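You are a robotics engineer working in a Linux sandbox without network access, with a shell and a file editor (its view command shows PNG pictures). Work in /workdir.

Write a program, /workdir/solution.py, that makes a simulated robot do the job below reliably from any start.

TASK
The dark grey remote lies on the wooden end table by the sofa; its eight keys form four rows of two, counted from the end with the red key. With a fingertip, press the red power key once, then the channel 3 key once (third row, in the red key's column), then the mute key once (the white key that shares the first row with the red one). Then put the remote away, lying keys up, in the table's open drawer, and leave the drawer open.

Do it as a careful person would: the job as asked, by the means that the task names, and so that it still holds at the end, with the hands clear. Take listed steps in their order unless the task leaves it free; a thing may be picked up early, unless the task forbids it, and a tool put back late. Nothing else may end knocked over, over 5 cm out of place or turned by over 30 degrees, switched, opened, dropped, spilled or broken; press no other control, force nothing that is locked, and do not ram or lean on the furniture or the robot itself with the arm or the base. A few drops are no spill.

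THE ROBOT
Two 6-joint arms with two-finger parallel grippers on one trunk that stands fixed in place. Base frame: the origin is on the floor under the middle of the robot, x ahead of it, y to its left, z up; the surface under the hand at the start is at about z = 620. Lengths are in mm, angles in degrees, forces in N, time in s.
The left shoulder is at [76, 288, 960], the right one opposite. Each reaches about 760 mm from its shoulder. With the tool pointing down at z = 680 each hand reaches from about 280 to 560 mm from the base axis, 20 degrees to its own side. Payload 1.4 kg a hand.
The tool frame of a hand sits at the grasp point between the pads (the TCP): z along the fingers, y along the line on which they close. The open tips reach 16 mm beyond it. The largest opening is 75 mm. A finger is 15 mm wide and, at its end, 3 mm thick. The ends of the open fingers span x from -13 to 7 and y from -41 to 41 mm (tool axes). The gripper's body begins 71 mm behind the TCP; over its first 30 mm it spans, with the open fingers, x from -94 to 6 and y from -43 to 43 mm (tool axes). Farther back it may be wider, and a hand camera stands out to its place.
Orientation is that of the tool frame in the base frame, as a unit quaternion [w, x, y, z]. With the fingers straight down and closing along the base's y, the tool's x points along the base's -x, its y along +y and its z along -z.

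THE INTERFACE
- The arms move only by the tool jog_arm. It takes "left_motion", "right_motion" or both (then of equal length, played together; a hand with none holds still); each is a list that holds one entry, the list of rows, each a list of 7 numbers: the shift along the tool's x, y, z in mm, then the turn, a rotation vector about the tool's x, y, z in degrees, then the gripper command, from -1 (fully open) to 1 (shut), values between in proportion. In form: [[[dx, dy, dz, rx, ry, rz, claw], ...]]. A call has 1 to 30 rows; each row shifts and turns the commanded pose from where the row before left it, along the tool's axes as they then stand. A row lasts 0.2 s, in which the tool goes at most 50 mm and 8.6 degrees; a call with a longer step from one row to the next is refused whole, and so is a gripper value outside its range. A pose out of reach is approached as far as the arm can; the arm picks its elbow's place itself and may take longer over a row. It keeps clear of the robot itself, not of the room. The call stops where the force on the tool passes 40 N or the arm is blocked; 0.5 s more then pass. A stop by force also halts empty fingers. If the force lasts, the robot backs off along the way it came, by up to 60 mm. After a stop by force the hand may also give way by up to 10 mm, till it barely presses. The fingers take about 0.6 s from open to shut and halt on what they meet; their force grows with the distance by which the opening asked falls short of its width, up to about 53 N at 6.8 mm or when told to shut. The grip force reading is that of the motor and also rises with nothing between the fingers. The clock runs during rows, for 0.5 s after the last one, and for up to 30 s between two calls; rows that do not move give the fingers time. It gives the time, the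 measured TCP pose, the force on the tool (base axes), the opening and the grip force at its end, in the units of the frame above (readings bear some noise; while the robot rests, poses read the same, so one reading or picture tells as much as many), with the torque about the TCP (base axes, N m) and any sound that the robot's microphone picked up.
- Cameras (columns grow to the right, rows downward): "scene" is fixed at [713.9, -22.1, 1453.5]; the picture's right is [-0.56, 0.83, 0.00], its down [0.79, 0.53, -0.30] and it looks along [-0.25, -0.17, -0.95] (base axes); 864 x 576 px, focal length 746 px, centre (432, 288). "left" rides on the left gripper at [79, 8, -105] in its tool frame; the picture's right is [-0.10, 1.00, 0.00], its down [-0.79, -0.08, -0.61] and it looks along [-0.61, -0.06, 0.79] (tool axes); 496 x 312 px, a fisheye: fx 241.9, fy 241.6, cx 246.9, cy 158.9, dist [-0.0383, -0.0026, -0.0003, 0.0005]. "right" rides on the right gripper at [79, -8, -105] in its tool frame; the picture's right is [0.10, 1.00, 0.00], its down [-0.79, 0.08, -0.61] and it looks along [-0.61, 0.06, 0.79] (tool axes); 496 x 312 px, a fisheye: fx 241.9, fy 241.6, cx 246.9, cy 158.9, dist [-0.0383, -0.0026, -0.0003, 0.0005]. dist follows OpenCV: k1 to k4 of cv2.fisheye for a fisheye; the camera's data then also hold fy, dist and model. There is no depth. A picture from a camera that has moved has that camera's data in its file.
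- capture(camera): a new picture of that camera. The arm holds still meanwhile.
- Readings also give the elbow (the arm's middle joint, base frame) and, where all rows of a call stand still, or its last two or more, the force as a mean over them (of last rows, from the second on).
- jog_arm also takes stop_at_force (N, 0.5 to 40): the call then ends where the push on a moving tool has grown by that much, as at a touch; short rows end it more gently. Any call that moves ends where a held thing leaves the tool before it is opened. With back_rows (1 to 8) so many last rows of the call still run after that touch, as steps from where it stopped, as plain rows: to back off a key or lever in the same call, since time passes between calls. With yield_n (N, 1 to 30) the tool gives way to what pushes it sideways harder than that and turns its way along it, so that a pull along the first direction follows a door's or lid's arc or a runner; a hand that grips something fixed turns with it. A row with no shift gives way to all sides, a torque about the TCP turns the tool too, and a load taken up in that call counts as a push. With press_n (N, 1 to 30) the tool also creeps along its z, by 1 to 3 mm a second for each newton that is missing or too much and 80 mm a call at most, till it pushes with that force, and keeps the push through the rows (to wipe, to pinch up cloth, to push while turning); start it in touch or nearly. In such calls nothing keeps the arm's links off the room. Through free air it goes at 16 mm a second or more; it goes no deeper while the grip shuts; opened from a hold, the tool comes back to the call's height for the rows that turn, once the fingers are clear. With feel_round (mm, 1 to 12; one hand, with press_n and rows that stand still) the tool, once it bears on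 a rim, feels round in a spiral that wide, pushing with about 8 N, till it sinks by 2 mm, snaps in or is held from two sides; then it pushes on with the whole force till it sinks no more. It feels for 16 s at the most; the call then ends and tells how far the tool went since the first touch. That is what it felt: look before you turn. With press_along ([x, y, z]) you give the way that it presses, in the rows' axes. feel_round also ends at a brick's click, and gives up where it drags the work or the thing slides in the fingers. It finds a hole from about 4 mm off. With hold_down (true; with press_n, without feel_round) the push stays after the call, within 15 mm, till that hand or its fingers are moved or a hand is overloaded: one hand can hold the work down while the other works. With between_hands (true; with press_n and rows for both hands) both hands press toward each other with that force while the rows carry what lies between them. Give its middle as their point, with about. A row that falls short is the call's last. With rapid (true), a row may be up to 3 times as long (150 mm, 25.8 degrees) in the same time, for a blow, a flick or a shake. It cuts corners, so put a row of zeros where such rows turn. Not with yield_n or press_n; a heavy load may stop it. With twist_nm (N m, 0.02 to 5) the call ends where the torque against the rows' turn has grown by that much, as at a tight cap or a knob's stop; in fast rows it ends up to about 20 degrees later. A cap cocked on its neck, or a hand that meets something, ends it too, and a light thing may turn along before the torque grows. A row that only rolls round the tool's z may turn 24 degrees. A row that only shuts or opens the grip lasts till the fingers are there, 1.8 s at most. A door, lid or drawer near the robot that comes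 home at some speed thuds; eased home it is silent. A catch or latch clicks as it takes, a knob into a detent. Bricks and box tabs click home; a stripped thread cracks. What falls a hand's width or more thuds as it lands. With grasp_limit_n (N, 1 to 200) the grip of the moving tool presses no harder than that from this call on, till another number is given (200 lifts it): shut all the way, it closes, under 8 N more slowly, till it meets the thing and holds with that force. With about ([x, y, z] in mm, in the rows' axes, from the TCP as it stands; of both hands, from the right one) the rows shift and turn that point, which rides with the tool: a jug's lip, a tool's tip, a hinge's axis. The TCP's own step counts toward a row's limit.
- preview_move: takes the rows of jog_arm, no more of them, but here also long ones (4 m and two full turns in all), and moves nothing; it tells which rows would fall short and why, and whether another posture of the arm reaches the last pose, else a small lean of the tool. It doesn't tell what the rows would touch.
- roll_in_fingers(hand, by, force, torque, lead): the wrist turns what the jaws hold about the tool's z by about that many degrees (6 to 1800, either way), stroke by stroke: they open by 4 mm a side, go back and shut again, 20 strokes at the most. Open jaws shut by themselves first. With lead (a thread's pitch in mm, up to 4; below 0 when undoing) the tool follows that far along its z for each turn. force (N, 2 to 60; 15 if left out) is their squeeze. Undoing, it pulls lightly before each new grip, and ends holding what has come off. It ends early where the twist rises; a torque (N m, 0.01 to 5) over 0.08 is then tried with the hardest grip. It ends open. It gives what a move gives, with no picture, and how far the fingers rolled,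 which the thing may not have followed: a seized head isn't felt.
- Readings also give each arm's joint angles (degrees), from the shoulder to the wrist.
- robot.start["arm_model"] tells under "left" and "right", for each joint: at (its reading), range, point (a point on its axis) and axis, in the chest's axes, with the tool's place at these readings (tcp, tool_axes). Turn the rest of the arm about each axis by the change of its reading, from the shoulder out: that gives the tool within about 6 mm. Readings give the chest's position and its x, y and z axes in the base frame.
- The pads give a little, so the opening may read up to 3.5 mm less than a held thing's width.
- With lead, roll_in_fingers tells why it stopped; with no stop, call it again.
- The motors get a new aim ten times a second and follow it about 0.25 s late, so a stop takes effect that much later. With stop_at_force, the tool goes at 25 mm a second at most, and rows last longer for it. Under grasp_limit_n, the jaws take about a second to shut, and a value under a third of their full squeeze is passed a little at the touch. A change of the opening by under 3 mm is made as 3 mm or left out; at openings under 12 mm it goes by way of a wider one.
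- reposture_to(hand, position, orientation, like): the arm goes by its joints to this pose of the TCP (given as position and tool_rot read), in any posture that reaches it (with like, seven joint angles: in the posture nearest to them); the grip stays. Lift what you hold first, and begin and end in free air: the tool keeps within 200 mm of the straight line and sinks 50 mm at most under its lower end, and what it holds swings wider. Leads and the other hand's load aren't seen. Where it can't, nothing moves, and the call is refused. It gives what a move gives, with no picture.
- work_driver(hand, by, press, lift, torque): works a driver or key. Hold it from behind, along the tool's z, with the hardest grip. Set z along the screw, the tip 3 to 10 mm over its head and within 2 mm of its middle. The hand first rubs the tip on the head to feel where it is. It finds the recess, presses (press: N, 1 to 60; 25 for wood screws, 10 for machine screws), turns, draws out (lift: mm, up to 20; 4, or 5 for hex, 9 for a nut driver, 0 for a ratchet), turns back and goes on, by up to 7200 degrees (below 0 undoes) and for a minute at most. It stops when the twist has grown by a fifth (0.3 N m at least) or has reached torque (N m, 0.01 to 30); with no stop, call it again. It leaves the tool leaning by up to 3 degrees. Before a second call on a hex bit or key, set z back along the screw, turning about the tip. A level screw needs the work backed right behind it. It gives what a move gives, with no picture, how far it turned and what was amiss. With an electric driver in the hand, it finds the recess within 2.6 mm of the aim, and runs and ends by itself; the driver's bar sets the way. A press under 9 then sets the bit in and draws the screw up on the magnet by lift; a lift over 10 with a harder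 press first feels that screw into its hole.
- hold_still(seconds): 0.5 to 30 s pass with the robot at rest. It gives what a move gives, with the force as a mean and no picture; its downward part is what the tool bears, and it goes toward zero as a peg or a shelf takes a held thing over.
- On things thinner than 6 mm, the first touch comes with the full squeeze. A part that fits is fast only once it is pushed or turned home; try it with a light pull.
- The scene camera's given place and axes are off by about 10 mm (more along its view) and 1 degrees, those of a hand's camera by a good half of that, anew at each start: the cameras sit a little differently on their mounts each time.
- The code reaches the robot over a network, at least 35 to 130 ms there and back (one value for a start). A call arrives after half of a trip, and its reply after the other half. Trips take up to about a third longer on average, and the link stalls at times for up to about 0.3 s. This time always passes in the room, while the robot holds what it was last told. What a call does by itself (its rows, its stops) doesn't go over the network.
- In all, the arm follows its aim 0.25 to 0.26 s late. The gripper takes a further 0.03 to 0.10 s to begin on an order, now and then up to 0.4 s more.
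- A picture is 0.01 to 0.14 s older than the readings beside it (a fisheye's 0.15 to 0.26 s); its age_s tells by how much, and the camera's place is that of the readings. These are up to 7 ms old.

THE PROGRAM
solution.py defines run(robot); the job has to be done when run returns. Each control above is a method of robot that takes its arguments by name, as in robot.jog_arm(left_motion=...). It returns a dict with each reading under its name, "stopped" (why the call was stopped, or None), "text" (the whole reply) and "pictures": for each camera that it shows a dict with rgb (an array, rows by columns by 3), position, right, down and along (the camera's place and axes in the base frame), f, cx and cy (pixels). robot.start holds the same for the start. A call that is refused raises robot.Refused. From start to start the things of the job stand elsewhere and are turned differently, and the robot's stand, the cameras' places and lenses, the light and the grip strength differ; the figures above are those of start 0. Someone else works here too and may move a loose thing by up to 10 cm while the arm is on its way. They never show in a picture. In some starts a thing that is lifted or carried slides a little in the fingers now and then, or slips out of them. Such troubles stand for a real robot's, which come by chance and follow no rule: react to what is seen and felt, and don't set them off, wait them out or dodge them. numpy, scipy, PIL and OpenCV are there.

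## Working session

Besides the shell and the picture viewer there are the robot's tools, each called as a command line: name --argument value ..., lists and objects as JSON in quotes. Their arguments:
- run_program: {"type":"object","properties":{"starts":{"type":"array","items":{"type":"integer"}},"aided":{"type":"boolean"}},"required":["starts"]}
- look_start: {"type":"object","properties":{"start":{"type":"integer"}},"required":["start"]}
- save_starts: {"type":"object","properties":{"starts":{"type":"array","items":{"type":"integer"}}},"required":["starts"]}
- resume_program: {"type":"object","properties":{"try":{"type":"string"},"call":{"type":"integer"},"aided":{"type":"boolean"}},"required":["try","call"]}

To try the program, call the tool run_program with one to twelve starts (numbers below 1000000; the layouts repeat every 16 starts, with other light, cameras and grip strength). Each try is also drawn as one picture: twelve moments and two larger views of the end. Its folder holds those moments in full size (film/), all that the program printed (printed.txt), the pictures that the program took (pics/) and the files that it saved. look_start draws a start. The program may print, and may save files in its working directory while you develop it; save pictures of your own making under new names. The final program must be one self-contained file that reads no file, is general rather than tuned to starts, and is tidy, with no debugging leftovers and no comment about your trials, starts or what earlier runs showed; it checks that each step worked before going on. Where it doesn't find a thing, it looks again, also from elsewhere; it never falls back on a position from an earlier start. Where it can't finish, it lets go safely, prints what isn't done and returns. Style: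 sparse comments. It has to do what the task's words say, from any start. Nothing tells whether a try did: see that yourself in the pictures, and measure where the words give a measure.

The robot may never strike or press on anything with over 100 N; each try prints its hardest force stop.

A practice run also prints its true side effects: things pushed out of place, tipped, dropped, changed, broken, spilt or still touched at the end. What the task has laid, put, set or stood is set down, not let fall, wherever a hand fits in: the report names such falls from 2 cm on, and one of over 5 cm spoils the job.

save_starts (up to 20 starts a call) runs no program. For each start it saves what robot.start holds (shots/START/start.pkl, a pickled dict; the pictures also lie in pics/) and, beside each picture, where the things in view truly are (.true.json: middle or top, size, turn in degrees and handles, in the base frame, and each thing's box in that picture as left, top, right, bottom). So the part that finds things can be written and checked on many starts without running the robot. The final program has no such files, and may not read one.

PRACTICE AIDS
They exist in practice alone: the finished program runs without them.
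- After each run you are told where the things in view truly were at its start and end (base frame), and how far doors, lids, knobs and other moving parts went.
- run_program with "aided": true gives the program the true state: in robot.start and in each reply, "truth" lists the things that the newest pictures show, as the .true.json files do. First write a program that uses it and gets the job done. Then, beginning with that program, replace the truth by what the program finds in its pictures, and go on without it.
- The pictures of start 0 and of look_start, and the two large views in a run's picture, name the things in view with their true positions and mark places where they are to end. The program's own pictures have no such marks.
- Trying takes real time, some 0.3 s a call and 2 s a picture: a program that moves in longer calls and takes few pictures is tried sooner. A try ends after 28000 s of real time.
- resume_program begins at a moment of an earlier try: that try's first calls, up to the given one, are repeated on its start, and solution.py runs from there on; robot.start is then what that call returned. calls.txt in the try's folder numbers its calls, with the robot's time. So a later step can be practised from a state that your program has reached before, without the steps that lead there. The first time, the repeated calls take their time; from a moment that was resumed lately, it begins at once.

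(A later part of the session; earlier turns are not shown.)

View /workdir/dev/h.jpg

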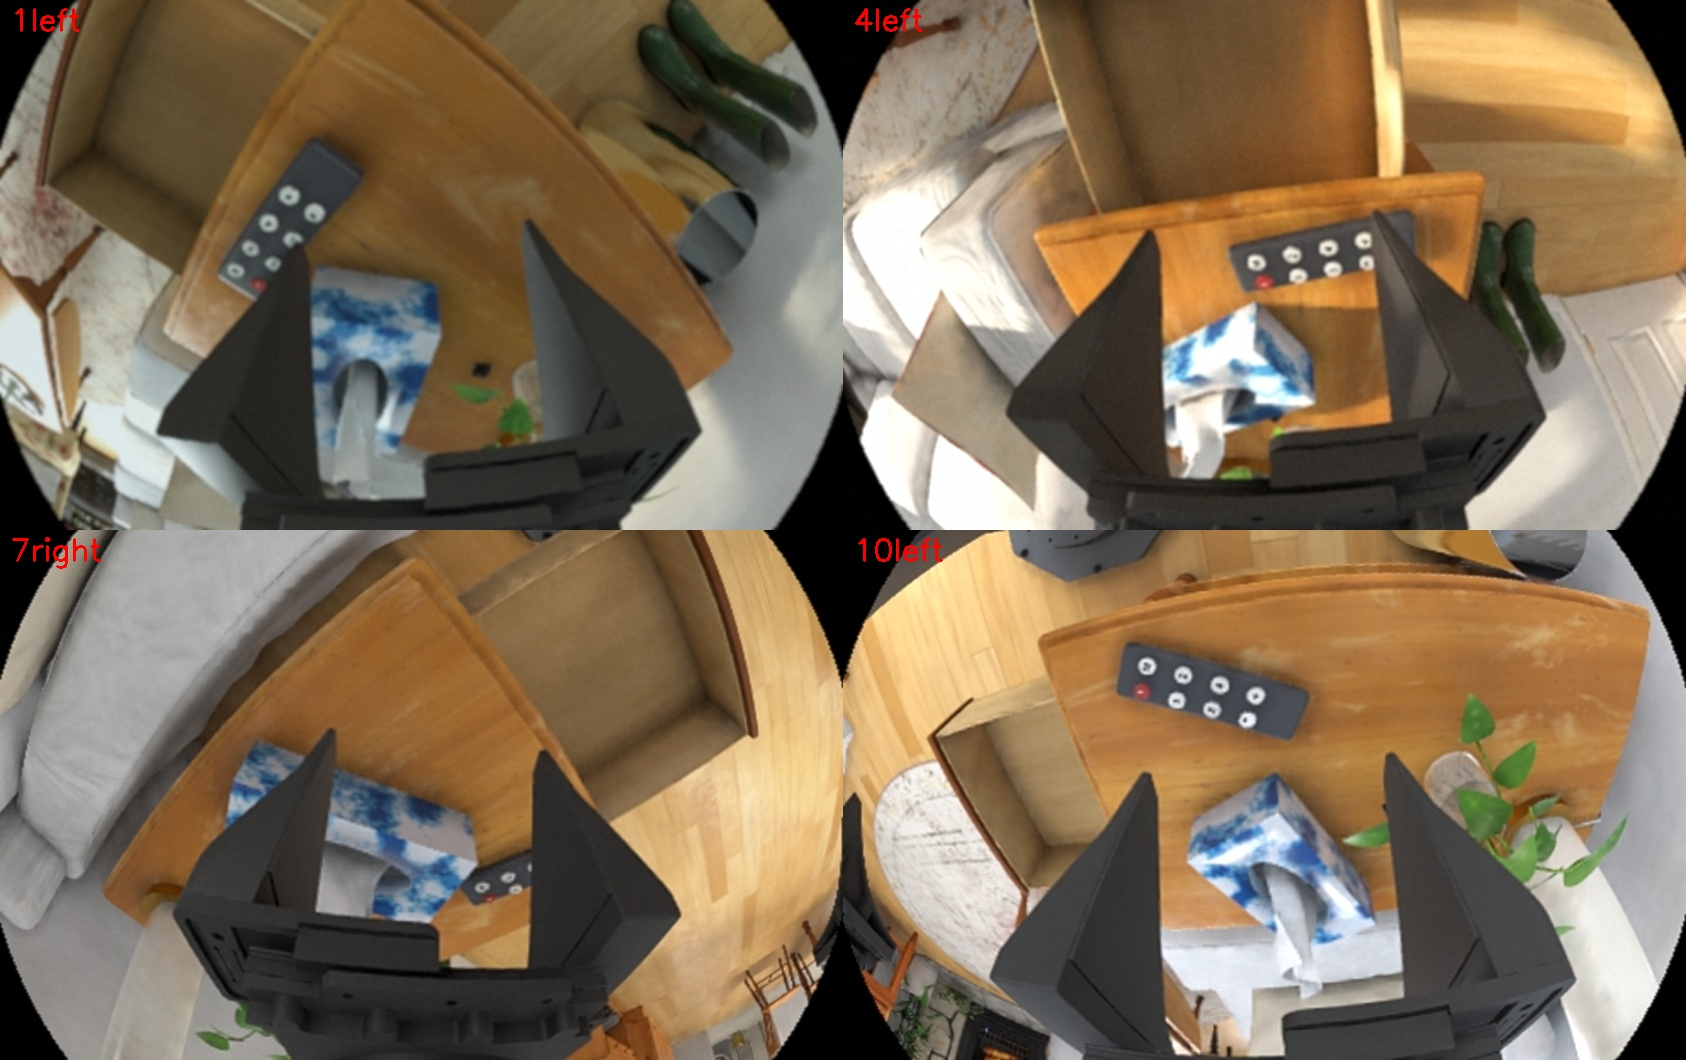

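save_starts --starts '[16,17,18,19,20,21,22,23,24,25,26,27,28,29,30,31,32,33,34,35]'

```text
shots/16: start.pkl, pics/000_scene.true.json, pics/000_right.true.json, pics/000_left.true.json
shots/17: start.pkl, pics/000_scene.true.json, pics/000_right.true.json, pics/000_left.true.json
shots/18: start.pkl, pics/000_scene.true.json, pics/000_right.true.json, pics/000_left.true.json
shots/19: start.pkl, pics/000_scene.true.json, pics/000_right.true.json, pics/000_left.true.json
shots/20: start.pkl, pics/000_scene.true.json, pics/000_right.true.json, pics/000_left.true.json
shots/21: start.pkl, pics/000_scene.true.json, pics/000_right.true.json, pics/000_left.true.json
shots/22: start.pkl, pics/000_scene.true.json, pics/000_right.true.json, pics/000_left.true.json
shots/23: start.pkl, pics/000_scene.true.json, pics/000_right.true.json, pics/000_left.true.json
shots/24: start.pkl, pics/000_scene.true.json, pics/000_right.true.json, pics/000_left.true.json
shots/25: start.pkl, pics/000_scene.true.json, pics/000_right.true.json, pics/000_left.true.json
shots/26: start.pkl, pics/000_scene.true.json, pics/000_right.true.json, pics/000_left.true.json
shots/27: start.pkl, pics/000_scene.true.json, pics/000_right.true.json, pics/000_left.true.json
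shots/28: start.pkl, pics/000_scene.true.json, pics/000_right.true.json, pics/000_left.true.json
shots/29: start.pkl, pics/000_scene.true.json, pics/000_right.true.json, pics/000_left.true.json
shots/30: start.pkl, pics/000_scene.true.json, pics/000_right.true.json, pics/000_left.true.json
shots/31: start.pkl, pics/000_scene.true.json, pics/000_right.true.json, pics/000_left.true.json
shots/32: start.pkl, pics/000_scene.true.json, pics/000_right.true.json, pics/000_left.true.json
shots/33: start.pkl, pics/000_scene.true.json, pics/000_right.true.json, pics/000_left.true.json
shots/34: start.pkl, pics/000_scene.true.json, pics/000_right.true.json, pics/000_left.true.json
shots/35: start.pkl, pics/000_scene.true.json, pics/000_right.true.json, pics/000_left.true.json
```

```bash
cd /workdir; cat > dev/util.py <<'EOF'
import pickle, json, numpy as np, cv2
from scipy.spatial.transform import Rotation as Rot
def load(s):
    d=pickle.load(open(f'/workdir/shots/{s}/start.pkl','rb'))
    T={}
    for c in ['left','right','scene']:
        for t in json.load(open(f'/workdir/shots/{s}/pics/000_{c}.true.json'))['things']: T[t['name']]=t
    return d,T
def q2R(q): return Rot.from_quat([q[1],q[2],q[3],q[0]]).as_matrix()
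def camR(p): return np.array([p['right'],p['down'],p['along']],float).T
def projc(p,X):
    X=np.atleast_2d(X)
    if p.get('model')=='fisheye':
        r=np.hypot(X[:,0],X[:,1]); th=np.arctan2(r,X[:,2]); k=p['dist']
        d=th*(1+k[0]*th**2+k[1]*th**4+k[2]*th**6+k[3]*th**8)/np.maximum(r,1e-9)
        return np.c_[p['f']*X[:,0]*d+p['cx'],p['fy']*X[:,1]*d+p['cy']]
    return np.c_[p['f']*X[:,0]/X[:,2]+p['cx'],p['f']*X[:,1]/X[:,2]+p['cy']]
def proj(p,X): return projc(p,(np.atleast_2d(X)-np.array(p['position']))@camR(p))
def mont(ims,n):
    ims=list(ims)
    while len(ims)%n: ims.append(np.zeros_like(ims[0]))
    return np.vstack([np.hstack(ims[i:i+n]) for i in range(0,len(ims),n)])
def save(n,im): cv2.imwrite('/workdir/dev/'+n,np.ascontiguousarray(im[...,::-1]))
EOF
cd dev; python3 -c "
from util import *
np.set_printoptions(precision=1,suppress=True)
ims=[]
for s in range(36):
    d,T=load(s)
    o=[]
    for h in ['left','right']:
        p=d['pictures'][h]; R=q2R(d[h+'_tool_rot']); t=np.array(d[h+'_position'])
        o+=[R.T@(p['position']-t), (R.T@p['along'])*100]
        if s<12:
            im=cv2.resize(p['rgb'],None,fx=2,fy=2,interpolation=cv2.INTER_CUBIC)
            for y in(-37.5,37.5):
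                for x,z in[(7,16),(0,16),(-8,16)]:
                    u=proj(p,t+R@[x,y,z])[0]
                    cv2.circle(im,(int(u[0]*2+.5),int(u[1]*2+.5)),2,(255,0,0) if x==7 else (0,255,0),-1)
            ims.append(im[180:360,290:710])
    r=T['television remote']
    print(s,*o,r['centre'],r['yaw'],d['pictures']['scene']['position'],T.get('inside of the end table drawer',{}).get('top'),T.get('end table drawer',{}).get('now'))
save('h.jpg',mont(ims,4))
"
```

```text
0 [  79.1    6.9 -104.6] [-60.9  -5.8  79.1] [  79.    -7.1 -104.7] [-60.9   6.1  79.1] [647.0, -148.0, 629.0] 134.0 [ 713.9  -22.1 1453.5] [410.0, -134.0, 466.0] 310.0
1 [  79.2    7.2 -104.5] [-60.9  -6.1  79.1] [  78.9   -7.  -105. ] [-60.9   6.1  79.1] [484.0, 151.0, 629.0] -138.0 [  74.5  102.1 1791.6] [417.0, 57.0, 466.0] 310.0
2 [  78.7    8.2 -104.4] [-60.9  -6.   79.1] [  80.2   -7.5 -105. ] [-60.9   5.8  79.1] [623.0, 157.0, 629.0] -101.0 [ 307.9  184.  1511.3] [435.0, 45.0, 466.0] 310.0
3 [  79.5    8.6 -104.3] [-60.9  -5.8  79.1] [  79.5   -8.6 -104.6] [-60.9   6.   79.1] [607.0, -141.0, 629.0] 25.0 [ 683.7 -284.1 1447.6] [410.0, -134.0, 466.0] 310.0
4 [  79.6    7.9 -104.7] [-60.9  -6.   79.1] [  79.    -8.4 -104.9] [-60.9   5.9  79.1] [488.0, 369.0, 629.0] -173.0 [ 352.6  140.2 1505. ] [385.0, 295.0, 466.0] 310.0
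5 [  79.6    7.9 -104.8] [-60.8  -6.   79.1] [  78.2   -8.2 -104.8] [-61.    6.   79.1] [375.0, 492.0, 629.0] 114.0 [ 596.5  270.1 1461.1] [417.0, 269.0, 466.0] 310.0
6 [  78.6    8.1 -104.4] [-60.9  -5.9  79.1] [  80.    -8.  -104.8] [-61.    5.9  79. ] [639.0, -177.0, 629.0] -116.0 [ 711.3  -20.2 1459.4] [410.0, -134.0, 466.0] 310.0
7 [  79.8    7.6 -104.3] [-61.   -5.8  79.1] [  81.2   -7.9 -102.8] [-61.    5.9  79. ] [590.0, -163.0, 629.0] -144.0 [ 207.4  -50.3 1461.8] [410.0, -134.0, 466.0] 310.0
8 [  79.9    7.7 -104.5] [-60.9  -5.9  79.1] [  78.9   -8.1 -104.7] [-61.    6.1  79. ] [576.0, -124.0, 629.0] -52.0 [ 276.6 -161.9 1484.6] [410.0, -134.0, 466.0] 310.0
9 [  79.8    7.8 -104.6] [-60.9  -5.9  79.1] [  78.5   -8.1 -105.1] [-61.    6.1  79. ] [341.0, 310.0, 629.0] 105.0 [  35.1  140.  1518.8] [505.0, 85.0, 466.0] None
10 [  78.6    7.7 -104.7] [-60.8  -6.2  79.1] [  79.6   -7.2 -105.2] [-60.9   5.7  79.1] [348.0, 305.0, 629.0] 153.0 [ 490.5   75.4 1579.7] [505.0, 85.0, 466.0] 310.0
11 [  79.1    7.4 -104.5] [-60.9  -6.1  79.1] [  78.8   -7.2 -104.9] [-60.9   6.   79.1] [426.0, 382.0, 629.0] 148.0 [ 525.6  450.2 1465.8] [417.0, 198.0, 466.0] 310.0
12 [  78.6    8.2 -104.2] [-61.1  -6.2  78.9] [  79.9   -7.5 -104.7] [-61.    5.9  79. ] [462.0, 439.0, 629.0] -146.0 [ 350.5   57.7 1488.3] [417.0, 339.0, 466.0] 310.0
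13 [  79.9    8.  -104.6] [-61.  -6.  79.] [  78.7   -8.6 -104.5] [-61.    5.9  79. ] [626.0, -104.0, 629.0] -89.0 [ 298.7 -100.5 1502.8] [410.0, -134.0, 466.0] 310.0
14 [  79.1    6.8 -104.5] [-61.   -5.8  79. ] [  79.4   -6.4 -104.9] [-61.    5.9  79. ] [346.0, 262.0, 629.0] 157.0 [ 115.8  188.2 1543.9] [505.0, 85.0, 466.0] 310.0
15 [  79.2    8.5 -104.5] [-60.8  -5.9  79.2] [  79.5   -8.6 -104.8] [-60.9   6.1  79.1] [437.0, 232.0, 629.0] -97.0 [ 291.9  252.7 1551.3] [555.0, 135.0, 466.0] None
16 [  80.     7.4 -104.6] [-61.1  -5.9  78.9] [  78.2   -7.6 -104.9] [-61.1   6.1  79. ] [647.0, -148.0, 629.0] 134.0 [ 288.8 -234.7 1481. ] [410.0, -134.0, 466.0] 310.0
17 [  78.3    7.9 -104.4] [-60.9  -5.8  79.1] [  80.    -7.2 -104.9] [-60.9   6.1  79.1] [484.0, 151.0, 629.0] -138.0 [ 292.9  240.7 1472. ] [417.0, 57.0, 466.0] 310.0
18 [  78.8    8.3 -104.9] [-60.8  -6.1  79.1] [  79.7   -8.  -104.8] [-61.    5.9  79. ] [623.0, 157.0, 629.0] -101.0 [ 215.1  130.  1503.5] [435.0, 45.0, 466.0] 310.0
19 [  79.1    8.1 -104.4] [-61.   -6.1  79. ] [  79.5   -8.5 -104.9] [-60.9   6.   79.1] [607.0, -141.0, 629.0] 25.0 [ 133.2  -93.  1447.4] [410.0, -134.0, 466.0] 310.0
20 [  78.3    7.1 -104.6] [-61.   -6.1  79. ] [  79.1   -7.  -104.7] [-61.    5.9  79. ] [488.0, 369.0, 629.0] -173.0 [ 566.4  401.2 1484. ] [385.0, 295.0, 466.0] 310.0
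21 [  79.7    8.1 -104.7] [-61.   -5.8  79.1] [  79.1   -8.2 -105. ] [-61.   6.  79.] [375.0, 492.0, 629.0] 114.0 [ 196.4   95.3 1457.8] [417.0, 269.0, 466.0] 310.0
22 [  79.5    7.6 -104.7] [-60.9  -5.9  79.1] [  78.6   -7.6 -104.8] [-60.8   6.1  79.2] [639.0, -177.0, 629.0] -116.0 [ 262.5  -85.8 1493.3] [410.0, -134.0, 466.0] 310.0
23 [  79.6    7.3 -104.5] [-60.9  -5.9  79.1] [  78.6   -7.1 -104.8] [-60.9   5.9  79.1] [590.0, -163.0, 629.0] -144.0 [ 248.2 -199.3 1474.2] [410.0, -134.0, 466.0] 310.0
24 [  79.6    7.3 -104.5] [-60.9  -6.   79.1] [  78.5   -7.3 -104.7] [-60.9   6.1  79.1] [576.0, -124.0, 629.0] -52.0 [ 292.8  -90.1 1489.1] [410.0, -134.0, 466.0] 310.0
25 [  78.6    7.3 -104.5] [-60.9  -6.   79.1] [  79.2   -6.8 -105.1] [-60.8   5.9  79.1] [341.0, 310.0, 629.0] 105.0 [ 141.1   43.5 1551.4] [505.0, 85.0, 466.0] None
26 [  79.3    7.6 -104.7] [-60.8  -5.7  79.2] [  78.8   -7.6 -104.7] [-60.9   6.1  79.1] [348.0, 305.0, 629.0] 153.0 [ 714.5  185.1 1522.8] [505.0, 85.0, 466.0] 310.0
27 [  79.4    8.3 -104.4] [-60.8  -5.9  79.1] [  79.7   -8.3 -104.7] [-60.9   5.8  79.1] [426.0, 382.0, 629.0] 148.0 [ 536.2  199.1 1485.8] [417.0, 198.0, 466.0] 310.0
28 [  79.8    7.  -104.7] [-61.2  -6.   78.9] [  78.2   -7.2 -104.8] [-61.   6.  79.] [462.0, 439.0, 629.0] -146.0 [ 116.7   92.6 1460.7] [417.0, 339.0, 466.0] 310.0
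29 [  78.4    7.5 -104.1] [-60.8  -6.   79.1] [  79.8   -7.6 -105.3] [-60.8   6.   79.2] [626.0, -104.0, 629.0] -89.0 [ 372.3  -58.4 1511.9] [410.0, -134.0, 466.0] 310.0
30 [  78.8    7.2 -104.7] [-60.9  -5.9  79.1] [  79.3   -7.  -105. ] [-61.    6.   79.1] [346.0, 262.0, 629.0] 157.0 [ 299.1  212.3 1580.1] [505.0, 85.0, 466.0] None
31 [  79.9    7.3 -104.6] [-60.9  -6.1  79.1] [  78.7   -7.4 -104.7] [-60.9   5.9  79.1] [437.0, 232.0, 629.0] -97.0 [ 540.4  256.  1548.1] [555.0, 135.0, 466.0] None
32 [  80.     7.  -104.4] [-60.9  -5.9  79.1] [  78.7   -7.5 -104.8] [-61.    6.1  79. ] [647.0, -148.0, 629.0] 134.0 [ 471.1   -6.2 1501.1] [410.0, -134.0, 466.0] 310.0
33 [  78.8    7.  -104.6] [-60.8  -6.1  79.1] [  79.1   -6.7 -105.1] [-60.9   5.8  79.1] [484.0, 151.0, 629.0] -138.0 [ 315.4  -12.7 1488. ] [417.0, 57.0, 466.0] 310.0
34 [  78.8    8.2 -104.6] [-60.9  -6.2  79.1] [  79.5   -7.6 -105. ] [-60.9   5.8  79.1] [623.0, 157.0, 629.0] -101.0 [ 407.2   36.6 1532.8] [435.0, 45.0, 466.0] 310.0
35 [  79.     7.4 -104.3] [-60.9  -5.7  79.1] [  80.    -7.1 -104.6] [-61.    6.1  79. ] [607.0, -141.0, 629.0] 25.0 [ 678.1   56.5 1442.1] [410.0, -134.0, 466.0] 310.0
```

View /workdir/dev/h.jpg

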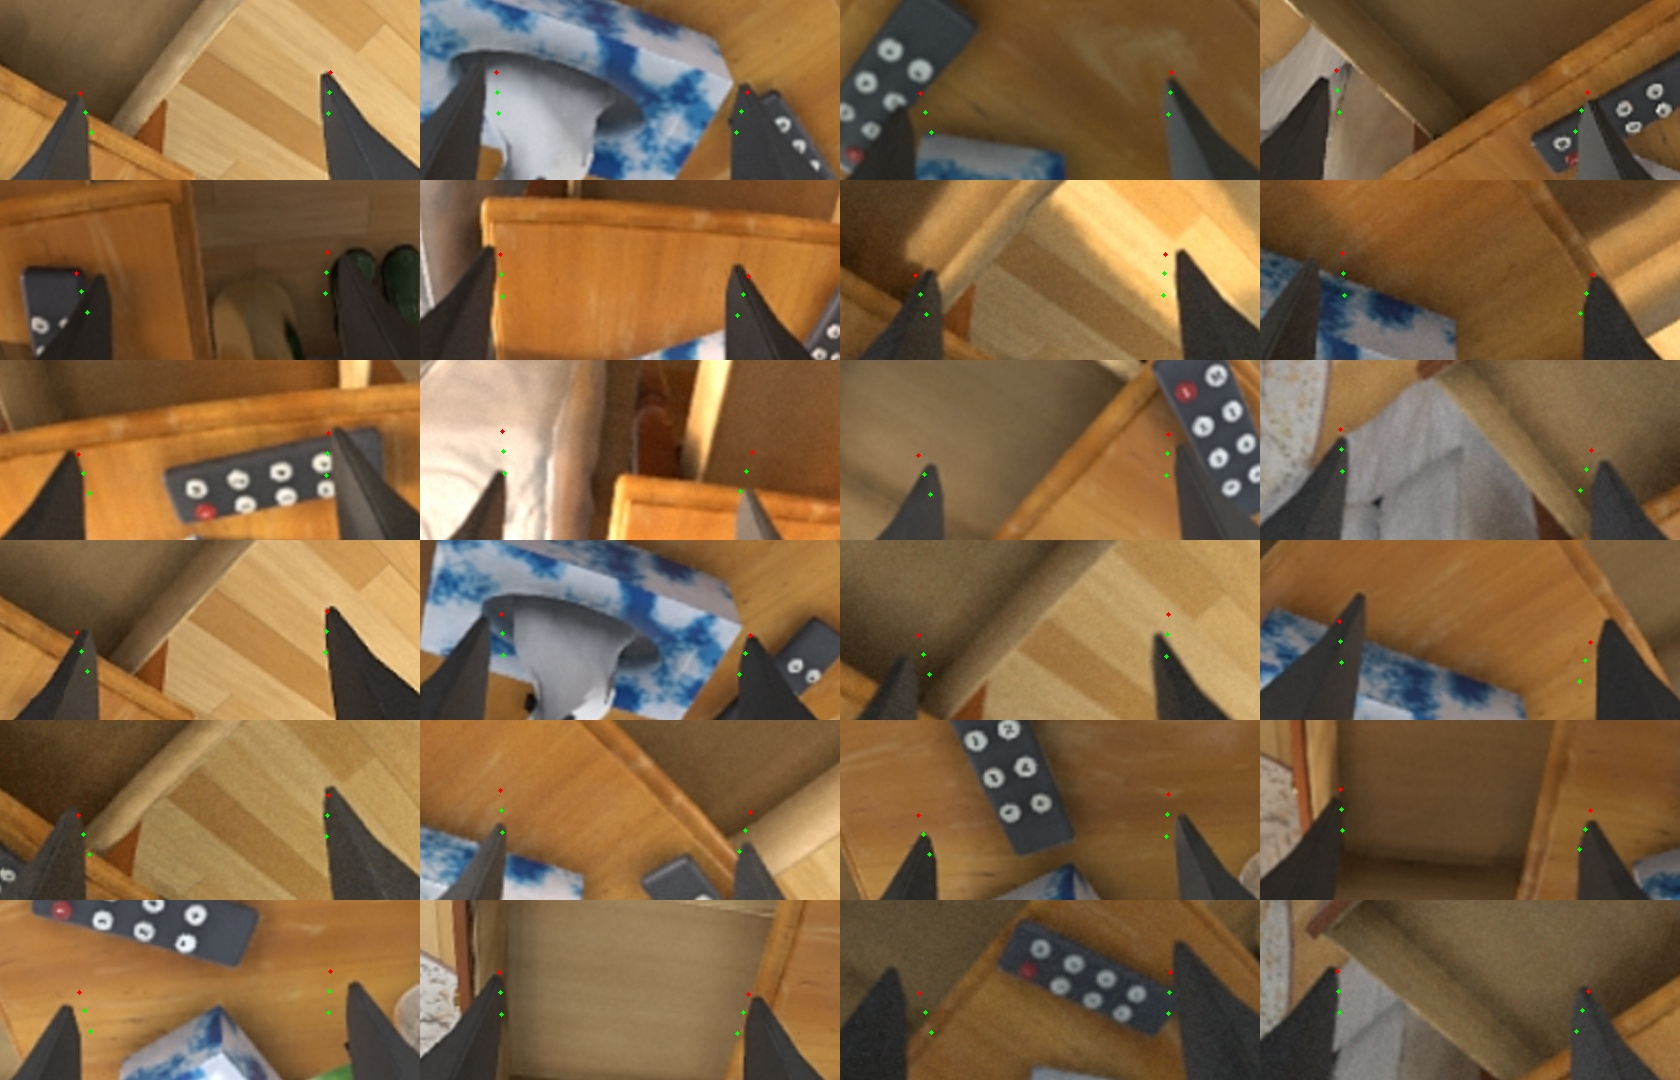

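```bash
cd /workdir; cat > dev/explib.py <<'EOF'
import pickle, numpy as np, cv2
from scipy.spatial.transform import Rotation as Rot
np.set_printoptions(precision=1,suppress=True,linewidth=200)
def q2R(q): return Rot.from_quat([q[1],q[2],q[3],q[0]]).as_matrix()
def rv(v): return Rot.from_rotvec(v,degrees=True).as_matrix()
def logR(R): return Rot.from_matrix(R).as_rotvec(degrees=True)
DOWN=np.diag([-1.,1,-1])
LOG=[]
class Arm:
    def __init__(s,robot,h):
        s.robot=robot; s.h=h; s.read(robot.start); s.cp=s.p.copy(); s.cR=s.R.copy(); s.g=-1
    def read(s,r):
        s.r=r; s.p=np.array(r[s.h+'_position'],float); s.R=q2R(r[s.h+'_tool_rot'])
    def jog(s,rows,tag='',**k):
        r=s.robot.jog_arm(**{s.h+'_motion':[rows]},**k); s.read(r)
        LOG.append((tag,s.cp.copy(),s.cR.copy(),r))
        print(tag,'t',r['time'],'p',s.p,'p-cmd',s.p-s.cp,'rot',logR(s.R@s.cR.T),'F',r[s.h+'_ft_force'],'w',r[s.h+'_width'],r[s.h+'_finger_force'],'q',r[s.h+'_joint angles'],'stop',r['stopped'],list(r['pictures']),[l for l in r['text'].split('\n') if not l.startswith(('left_','right_','time','chest'))])
        return r
    def move(s,p=None,R=None,g=None,step=30,turn=6,still=0,tag='',**k):
        p=s.cp if p is None else np.array(p,float); R=s.cR if R is None else R
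        if g is not None: s.g=g
        w=logR(s.cR.T@R); n=int(max(1,np.ceil(np.linalg.norm(p-s.cp)/step),np.ceil(np.linalg.norm(w)/turn)))
        rows=[]; Rc=s.cR
        for i in range(n):
            rows.append([*map(float,Rc.T@(p-s.cp)/n),*map(float,w/n),s.g]); Rc=Rc@rv(w/n)
        rows+=[[0,0,0,0,0,0,s.g]]*still
        s.cp=p.copy(); s.cR=R.copy()
        while len(rows)>30: s.jog(rows[:30],tag,**k); rows=rows[30:]
        return s.jog(rows,tag,**k)
    def cap(s,c=None,tag=''):
        r=s.robot.capture(camera=c or s.h); LOG.append(('cap'+tag,s.cp.copy(),s.cR.copy(),r)); return r
def dump(): pickle.dump(LOG,open('log.pkl','wb'))
def truth(r): return {t['name']:t for t in (r['truth'] if isinstance(r['truth'],list) else r['truth']['things'])}
EOF
cat > dev/e1.py <<'EOF'
def run(robot):
    T=truth(robot.start)
    a=Arm(robot,'left')
    a.move(tag='zero'); a.move(tag='zero')
    r=a.cap(); print(r.keys(), r['text'])
    for g in (-0.3,0.4,1):
        a.move(g=g,still=3,tag='grip'); a.cap()
    k=np.array(T['remote power key']['centre'])
    R=rv([0,0,-20])@DOWN
    a.move(k+[0,0,100],R,tag='over'); a.cap(); a.cap('scene')
    for i in range(3): a.move(tag='zero')
    a.move(k+[0,0,50],R,tag='low'); a.cap()
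    for d in ([1,0,0],[0,1,0],[0,0,1]):
        for sg in (1,1,1,1,-1,-1,-1,-1):
            a.move(a.cp+2*sg*np.array(d),tag=f'step{d}{sg}')
        a.cap()
    a.cap('scene')
    dump()
EOF
cat dev/explib.py dev/e1.py > solution.py
```

```text
(no output)
```

run_program --starts '[1]' --aided true

```text
start 1: the program ran to its end; ended at 33 s after 45 calls; force stops 0; side effects: none; picture: runs/003_start1/film.png
truly, at the start (base frame, mm): remote power key middle [535.0, 113.0, 641.0], slid to -0.0 (shut 0.0, open 2.0); remote channel three key middle [490.0, 164.0, 641.0], slid to -0.0 (shut 0.0, open 2.0); remote mute key middle [516.0, 96.0, 641.0], slid to -0.0 (shut 0.0, open 2.0); television remote middle [484.0, 151.0, 629.0], turned -138.0 degrees; inside of the end table drawer top [417.0, 57.0, 466.0], turned -45.0 degrees; remote back key middle [467.0, 189.0, 641.0], slid to -0.0 (shut 0.0, open 2.0); remote next key middle [448.0, 172.0, 641.0], slid to -0.0 (shut 0.0, open 2.0); remote channel four key middle [471.0, 146.0, 641.0], slid to -0.0 (shut 0.0, open 2.0); remote channel one key middle [513.0, 138.0, 641.0], slid to -0.0 (shut 0.0, open 2.0); remote channel two key middle [493.0, 121.0, 641.0], slid to -0.0 (shut 0.0, open 2.0); paper tissue middle [665.0, 191.0, 736.0], turned -18.0 degrees; tissue box middle [665.0, 191.0, 655.0], turned -18.0 degrees; rooted pothos cutting middle [735.0, 403.0, 727.0], turned -135.0 degrees; jet brooch middle [711.0, 328.0, 628.0], turned -105.0 degrees; end table drawer middle [375.0, 14.0, 501.0], slid to 310.0 (shut 0.0, open 315.0); cutting jar middle [735.0, 403.0, 673.0], turned -135.0 degrees
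truly, at the end (base frame, mm): remote power key middle [535.0, 113.0, 641.0], slid to -0.0 (shut 0.0, open 2.0); remote channel three key middle [490.0, 164.0, 641.0], slid to -0.0 (shut 0.0, open 2.0); remote mute key middle [516.0, 96.0, 641.0], slid to -0.0 (shut 0.0, open 2.0); television remote middle [484.0, 151.0, 629.0], turned -138.0 degrees; inside of the end table drawer top [417.0, 57.0, 466.0], turned -45.0 degrees; remote channel one key middle [513.0, 138.0, 641.0], slid to -0.0 (shut 0.0, open 2.0); remote channel two key middle [493.0, 121.0, 641.0], slid to -0.0 (shut 0.0, open 2.0); remote channel four key middle [471.0, 146.0, 641.0], slid to -0.0 (shut 0.0, open 2.0); remote back key middle [467.0, 189.0, 641.0], slid to -0.0 (shut 0.0, open 2.0); remote next key middle [448.0, 172.0, 641.0], slid to -0.0 (shut 0.0, open 2.0); paper tissue middle [665.0, 191.0, 736.0], turned -18.0 degrees; tissue box middle [665.0, 191.0, 655.0], turned -18.0 degrees; end table drawer middle [375.0, 14.0, 501.0], slid to 310.0 (shut 0.0, open 315.0); jet brooch middle [711.0, 328.0, 628.0], turned -105.0 degrees; cutting jar middle [735.0, 403.0, 673.0], turned -135.0 degrees; rooted pothos cutting middle [735.0, 403.0, 727.0], turned -135.0 degrees
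truly, parts that move: remote power key slides from 0 (shut) to 2 (open) mm: -0 at the start, -0 to -0 on the way, -0 at the end; remote channel three key slides from 0 (shut) to 2 (open) mm: -0 at the start, -0 to -0 on the way, -0 at the end; remote mute key slides from 0 (shut) to 2 (open) mm: -0 at the start, -0 to -0 on the way, -0 at the end; remote back key slides from 0 (shut) to 2 (open) mm: -0 at the start, -0 to -0 on the way, -0 at the end; remote next key slides from 0 (shut) to 2 (open) mm: -0 at the start, -0 to -0 on the way, -0 at the end; remote channel four key slides from 0 (shut) to 2 (open) mm: -0 at the start, -0 to -0 on the way, -0 at the end; remote channel one key slides from 0 (shut) to 2 (open) mm: -0 at the start, -0 to -0 on the way, -0 at the end; remote channel two key slides from 0 (shut) to 2 (open) mm: -0 at the start, -0 to -0 on the way, -0 at the end
n about the tool's z of: [120.0, -120.0]"]
step[0, 1, 0]-1 t 25.2 p [515.7 133.1 700. ] p-cmd [-19.3  18.1   9. ] rot [-0.  -0.2  1.8] F [-4.1, 2.3, 0.5] w 0.0 45.5 q [20.0, 82.8, 0.0, 33.0, 64.0, 90.0, 1.7] stop None [] ["left joints allow a turn about the tool's z of: [120.0, -120.0]"]
step[0, 1, 0]-1 t 26.0 p [517.7 131.2 702.7] p-cmd [-17.3  18.2  11.7] rot [-0.2 -0.5  1.8] F [-6.9, 1.8, 1.5] w 0.0 45.4 q [20.1, 82.8, 0.0, 32.4, 64.2, 90.0, 1.9] stop None [] ["left joints allow a turn about the tool's z of: [120.0, -120.0]"]
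step[0, 0, 1]1 t 26.9 p [518.6 130.9 704.8] p-cmd [-16.4  17.9  11.8] rot [-0.3 -0.8  1.8] F [0.7, 0.2, 0.0] w 0.0 45.4 q [20.1, 82.8, 0.0, 31.9, 64.6, 90.0, 1.9] stop None [] ["left joints allow a turn about the tool's z of: [120.0, -120.0]"]
step[0, 0, 1]1 t 27.7 p [518.3 130.8 704.9] p-cmd [-16.7  17.8   9.9] rot [-0.2 -0.7  1.9] F [4.7, -2.4, -0.4] w 0.0 45.6 q [20.1, 82.8, 0.0, 31.9, 64.7, 90.0, 1.9] stop None [] ["left joints allow a turn about the tool's z of: [120.0, -120.0]"]
step[0, 0, 1]1 t 28.6 p [516.  131.1 704.4] p-cmd [-19.   18.1   7.4] rot [-0.  -0.2  1.9] F [-7.6, 3.6, 1.3] w 0.0 45.1 q [20.1, 82.8, 0.0, 32.0, 65.0, 90.0, 2.0] stop None [] ["left joints allow a turn about the tool's z of: [120.0, -120.0]"]
step[0, 0, 1]1 t 29.6 p [517.4 130.7 708.3] p-cmd [-17.6  17.7   9.3] rot [-0.1 -0.3  1.9] F [9.0, -2.7, -1.8] w 0.0 45.3 q [20.1, 82.7, 0.0, 31.3, 65.6, 90.0, 2.0] stop None [] ["left joints allow a turn about the tool's z of: [120.0, -120.0]"]
step[0, 0, 1]-1 t 30.4 p [516.8 130.9 707.4] p-cmd [-18.2  17.9  10.4] rot [-0.  -0.2  1.8] F [-3.7, 1.9, 0.4] w 0.0 45.3 q [20.1, 82.7, 0.0, 31.4, 65.6, 90.0, 2.0] stop None [] ["left joints allow a turn about the tool's z of: [120.0, -120.0]"]
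step[0, 0, 1]-1 t 31.2 p [517.6 130.8 707.1] p-cmd [-17.4  17.8  12.1] rot [-0.1 -0.3  1.9] F [0.8, -1.8, 0.7] w 0.0 45.3 q [20.1, 82.8, 0.0, 31.4, 65.4, 90.0, 2.0] stop None [] ["left joints allow a turn about the tool's z of: [120.0, -120.0]"]
step[0, 0, 1]-1 t 32.0 p [518.1 130.4 706.6] p-cmd [-16.9  17.4  13.6] rot [-0.2 -0.4  1.9] F [-2.6, 1.1, 0.4] w 0.0 45.3 q [20.1, 83.0, 0.0, 31.0, 65.5, 90.0, 2.0] stop None [] ["left joints allow a turn about the tool's z of: [120.0, -120.0]"]
step[0, 0, 1]-1 t 32.8 p [517.6 130.9 705.3] p-cmd [-17.4  17.9  14.3] rot [-0.1 -0.3  1.9] F [-4.5, 2.0, 1.7] w 0.0 45.1 q [20.1, 83.2, 0.0, 31.0, 65.5, 90.0, 2.0] stop None [] ["left joints allow a turn about the tool's z of: [120.0, -120.0]"]
```

```bash
cd /workdir; ls runs/003_start1 runs/003_start1/pics | head -60; cut -c1-175 runs/003_start1/printed.txt | head -52
```

```text
runs/003_start1:
calls.txt
film
film.png
log.pkl
pics
printed.txt
solution.py

runs/003_start1/pics:
000_left.json
000_left.png
000_right.json
000_right.png
000_scene.json
000_scene.png
003_left.json
003_left.png
005_left.json
005_left.png
007_left.json
007_left.png
010_left.json
010_left.png
012_left.json
012_left.png
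013_scene.json
013_scene.png
018_left.json
018_left.png
028_left.json
028_left.png
039_left.json
039_left.png
049_left.json
049_left.png
050_scene.json
050_scene.png
zero t 0.8 p [390.5 275.2 829.1] p-cmd [0.  0.2 0. ] rot [0. 0. 0.] F [0.2, -0.4, 0.6] w 75.0 0.0 q [4.0, 29.9, 0.0, 102.0, 47.8, 90.4, 4.0] stop None [] ["left joints allow a
zero t 1.6 p [390.5 275.2 829.1] p-cmd [0.  0.2 0. ] rot [0. 0. 0.] F [-0.6, -0.2, 0.1] w 75.0 0.1 q [4.0, 29.9, 0.0, 102.0, 47.8, 90.4, 4.0] stop None [] ["left joints allow 
dict_keys(['stopped', 'text', 'taken', 'truth', 'pictures']) taken
grip t 3.3 p [390.5 275.3 829.1] p-cmd [0.  0.3 0. ] rot [0. 0. 0.] F [0.1, -0.5, 0.7] w 49.0 0.1 q [4.0, 29.9, 0.0, 102.0, 47.8, 90.4, 4.0] stop None [] ["left joints allow a
grip t 5.0 p [390.5 275.3 829.1] p-cmd [0.  0.3 0. ] rot [0. 0. 0.] F [-0.7, -0.1, -0.7] w 22.9 0.0 q [4.0, 29.9, 0.0, 102.0, 47.8, 90.4, 4.0] stop None [] ["left joints allow
grip t 6.7 p [390.5 275.4 829.1] p-cmd [0.  0.4 0. ] rot [0. 0. 0.] F [0.3, 0.8, 0.2] w 0.0 45.5 q [4.0, 29.9, 0.0, 102.0, 47.8, 90.4, 4.0] stop None [] ["left joints allow a 
over t 9.0 p [522.2 130.8 750.1] p-cmd [-12.8  17.8   9.1] rot [-0.2 -0.3  2.2] F [-6.4, 2.8, 2.5] w 0.0 45.6 q [19.9, 83.3, 0.0, 20.5, 75.8, 90.0, 2.2] stop None [] ["left ha
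zero t 10.0 p [523.3 130.2 751.9] p-cmd [-11.7  17.2  10.9] rot [-0.2 -0.7  2.2] F [-5.1, 2.8, 1.3] w 0.0 45.7 q [19.9, 83.3, 0.0, 20.1, 75.9, 90.0, 2.1] stop None [] ["left j
zero t 10.8 p [523.3 130.2 751.9] p-cmd [-11.7  17.2  10.9] rot [-0.2 -0.7  2.2] F [-4.5, 3.1, 1.1] w 0.0 45.5 q [19.9, 83.3, 0.0, 20.1, 75.9, 90.0, 2.1] stop None [] ["left j
zero t 11.6 p [523.4 130.2 751.9] p-cmd [-11.6  17.2  10.9] rot [-0.2 -0.7  2.2] F [-4.7, 1.8, 2.0] w 0.0 45.3 q [20.0, 83.3, 0.0, 20.1, 75.9, 90.0, 2.1] stop None [] ["left j
low t 12.7 p [523.5 129.3 702.9] p-cmd [-11.5  16.3  11.9] rot [-0.2 -0.7  2.1] F [5.6, -2.8, -1.2] w 0.0 45.3 q [20.0, 87.9, 0.0, 21.8, 69.6, 90.0, 2.2] stop None [] ["left j
step[1, 0, 0]1 t 13.6 p [525.  128.6 704.1] p-cmd [-12.   15.6  13.1] rot [-0.3 -0.9  2.2] F [-3.6, 1.5, 2.3] w 0.0 45.2 q [20.0, 89.0, 0.0, 19.2, 70.9, 90.0, 2.2] stop None [
step[1, 0, 0]1 t 14.4 p [525.2 128.5 704.2] p-cmd [-13.8  15.5  13.2] rot [-0.3 -0.9  2.2] F [-2.0, 0.8, 1.3] w 0.0 45.5 q [20.0, 89.0, 0.0, 19.2, 70.8, 90.0, 2.2] stop None [
step[1, 0, 0]1 t 15.2 p [525.2 128.5 704.1] p-cmd [-15.8  15.5  13.1] rot [-0.3 -0.9  2.2] F [-4.2, 0.6, 1.8] w 0.0 45.2 q [20.0, 89.0, 0.0, 19.2, 70.8, 90.0, 2.2] stop None [
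step[1, 0, 0]1 t 16.1 p [524.7 129.6 704. ] p-cmd [-18.3  16.6  13. ] rot [-0.3 -0.8  2.2] F [-4.3, 1.4, 1.4] w 0.0 45.1 q [20.0, 89.1, 0.0, 19.1, 71.1, 90.0, 2.2] stop None [
step[1, 0, 0]-1 t 17.1 p [525.  129.6 703.7] p-cmd [-16.   16.6  12.7] rot [-0.3 -0.8  2.2] F [2.2, -0.4, -0.7] w 0.0 45.0 q [20.0, 89.2, 0.0, 18.8, 71.1, 90.0, 2.2] stop None
step[1, 0, 0]-1 t 17.9 p [513.6 132.8 689.9] p-cmd [-25.4  19.8  -1.1] rot [0.6 1.3 2.1] F [8.3, -2.9, -4.6] w 0.0 44.9 q [20.1, 88.5, 0.0, 23.9, 69.0, 90.0, 2.2] stop None []
step[1, 0, 0]-1 t 18.6 p [514.4 132.1 693.5] p-cmd [-22.6  19.1   2.5] rot [0.3 0.6 2.2] F [9.5, -3.4, -3.5] w 0.0 45.2 q [20.1, 85.9, 0.0, 28.3, 66.5, 90.0, 2.2] stop None []
step[1, 0, 0]-1 t 19.4 p [510.8 133.1 691.3] p-cmd [-24.2  20.1   0.3] rot [0.4 1.  2.2] F [-1.0, 1.1, 0.1] w 0.0 45.1 q [20.1, 84.6, 0.0, 31.6, 64.9, 90.0, 2.2] stop None [] 
step[0, 1, 0]1 t 20.4 p [511.8 133.6 691.5] p-cmd [-23.2  18.6   0.5] rot [0.4 0.8 2.1] F [8.9, -3.9, -3.6] w 0.0 45.3 q [20.1, 84.3, 0.0, 32.1, 64.4, 90.0, 2.2] stop None [] 
step[0, 1, 0]1 t 21.1 p [511.3 135.1 691.6] p-cmd [-23.7  18.1   0.6] rot [0.4 0.9 2.1] F [7.8, -2.7, -2.4] w 0.0 45.4 q [19.9, 83.7, 0.0, 33.3, 63.9, 90.0, 2.0] stop None [] 
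step[0, 1, 0]1 t 21.9 p [511.1 135.8 691.7] p-cmd [-23.9  16.8   0.7] rot [0.4 0.9 1.9] F [7.1, -3.2, -1.6] w 0.0 45.3 q [19.9, 83.7, 0.0, 33.3, 63.9, 90.0, 1.9] stop None [] 
step[0, 1, 0]1 t 22.8 p [511.  137.5 692.3] p-cmd [-24.   16.5   1.3] rot [0.4 0.7 1.9] F [7.6, -3.9, -2.5] w 0.0 45.4 q [19.7, 82.9, 0.0, 34.8, 63.2, 90.0, 1.6] stop None [] 
step[0, 1, 0]-1 t 23.6 p [510.4 137.2 692.2] p-cmd [-24.6  18.2   1.2] rot [0.4 0.9 1.9] F [-1.7, 0.2, -1.6] w 0.0 45.3 q [19.8, 82.9, 0.0, 34.8, 63.2, 90.0, 1.7] stop None []
step[0, 1, 0]-1 t 24.4 p [514.9 134.  697.6] p-cmd [-20.1  17.    6.6] rot [0.  0.  1.8] F [-4.2, 1.6, -0.3] w 0.0 45.3 q [19.9, 82.8, 0.0, 33.5, 63.6, 90.0, 1.7] stop None []
step[0, 1, 0]-1 t 25.2 p [515.7 133.1 700. ] p-cmd [-19.3  18.1   9. ] rot [-0.  -0.2  1.8] F [-4.1, 2.3, 0.5] w 0.0 45.5 q [20.0, 82.8, 0.0, 33.0, 64.0, 90.0, 1.7] stop None 
step[0, 1, 0]-1 t 26.0 p [517.7 131.2 702.7] p-cmd [-17.3  18.2  11.7] rot [-0.2 -0.5  1.8] F [-6.9, 1.8, 1.5] w 0.0 45.4 q [20.1, 82.8, 0.0, 32.4, 64.2, 90.0, 1.9] stop None 
step[0, 0, 1]1 t 26.9 p [518.6 130.9 704.8] p-cmd [-16.4  17.9  11.8] rot [-0.3 -0.8  1.8] F [0.7, 0.2, 0.0] w 0.0 45.4 q [20.1, 82.8, 0.0, 31.9, 64.6, 90.0, 1.9] stop None []
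step[0, 0, 1]1 t 27.7 p [518.3 130.8 704.9] p-cmd [-16.7  17.8   9.9] rot [-0.2 -0.7  1.9] F [4.7, -2.4, -0.4] w 0.0 45.6 q [20.1, 82.8, 0.0, 31.9, 64.7, 90.0, 1.9] stop None 
step[0, 0, 1]1 t 28.6 p [516.  131.1 704.4] p-cmd [-19.   18.1   7.4] rot [-0.  -0.2  1.9] F [-7.6, 3.6, 1.3] w 0.0 45.1 q [20.1, 82.8, 0.0, 32.0, 65.0, 90.0, 2.0] stop None [
step[0, 0, 1]1 t 29.6 p [517.4 130.7 708.3] p-cmd [-17.6  17.7   9.3] rot [-0.1 -0.3  1.9] F [9.0, -2.7, -1.8] w 0.0 45.3 q [20.1, 82.7, 0.0, 31.3, 65.6, 90.0, 2.0] stop None 
step[0, 0, 1]-1 t 30.4 p [516.8 130.9 707.4] p-cmd [-18.2  17.9  10.4] rot [-0.  -0.2  1.8] F [-3.7, 1.9, 0.4] w 0.0 45.3 q [20.1, 82.7, 0.0, 31.4, 65.6, 90.0, 2.0] stop None 
step[0, 0, 1]-1 t 31.2 p [517.6 130.8 707.1] p-cmd [-17.4  17.8  12.1] rot [-0.1 -0.3  1.9] F [0.8, -1.8, 0.7] w 0.0 45.3 q [20.1, 82.8, 0.0, 31.4, 65.4, 90.0, 2.0] stop None 
step[0, 0, 1]-1 t 32.0 p [518.1 130.4 706.6] p-cmd [-16.9  17.4  13.6] rot [-0.2 -0.4  1.9] F [-2.6, 1.1, 0.4] w 0.0 45.3 q [20.1, 83.0, 0.0, 31.0, 65.5, 90.0, 2.0] stop None 
step[0, 0, 1]-1 t 32.8 p [517.6 130.9 705.3] p-cmd [-17.4  17.9  14.3] rot [-0.1 -0.3  1.9] F [-4.5, 2.0, 1.7] w 0.0 45.1 q [20.1, 83.2, 0.0, 31.0, 65.5, 90.0, 2.0] stop None 
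```

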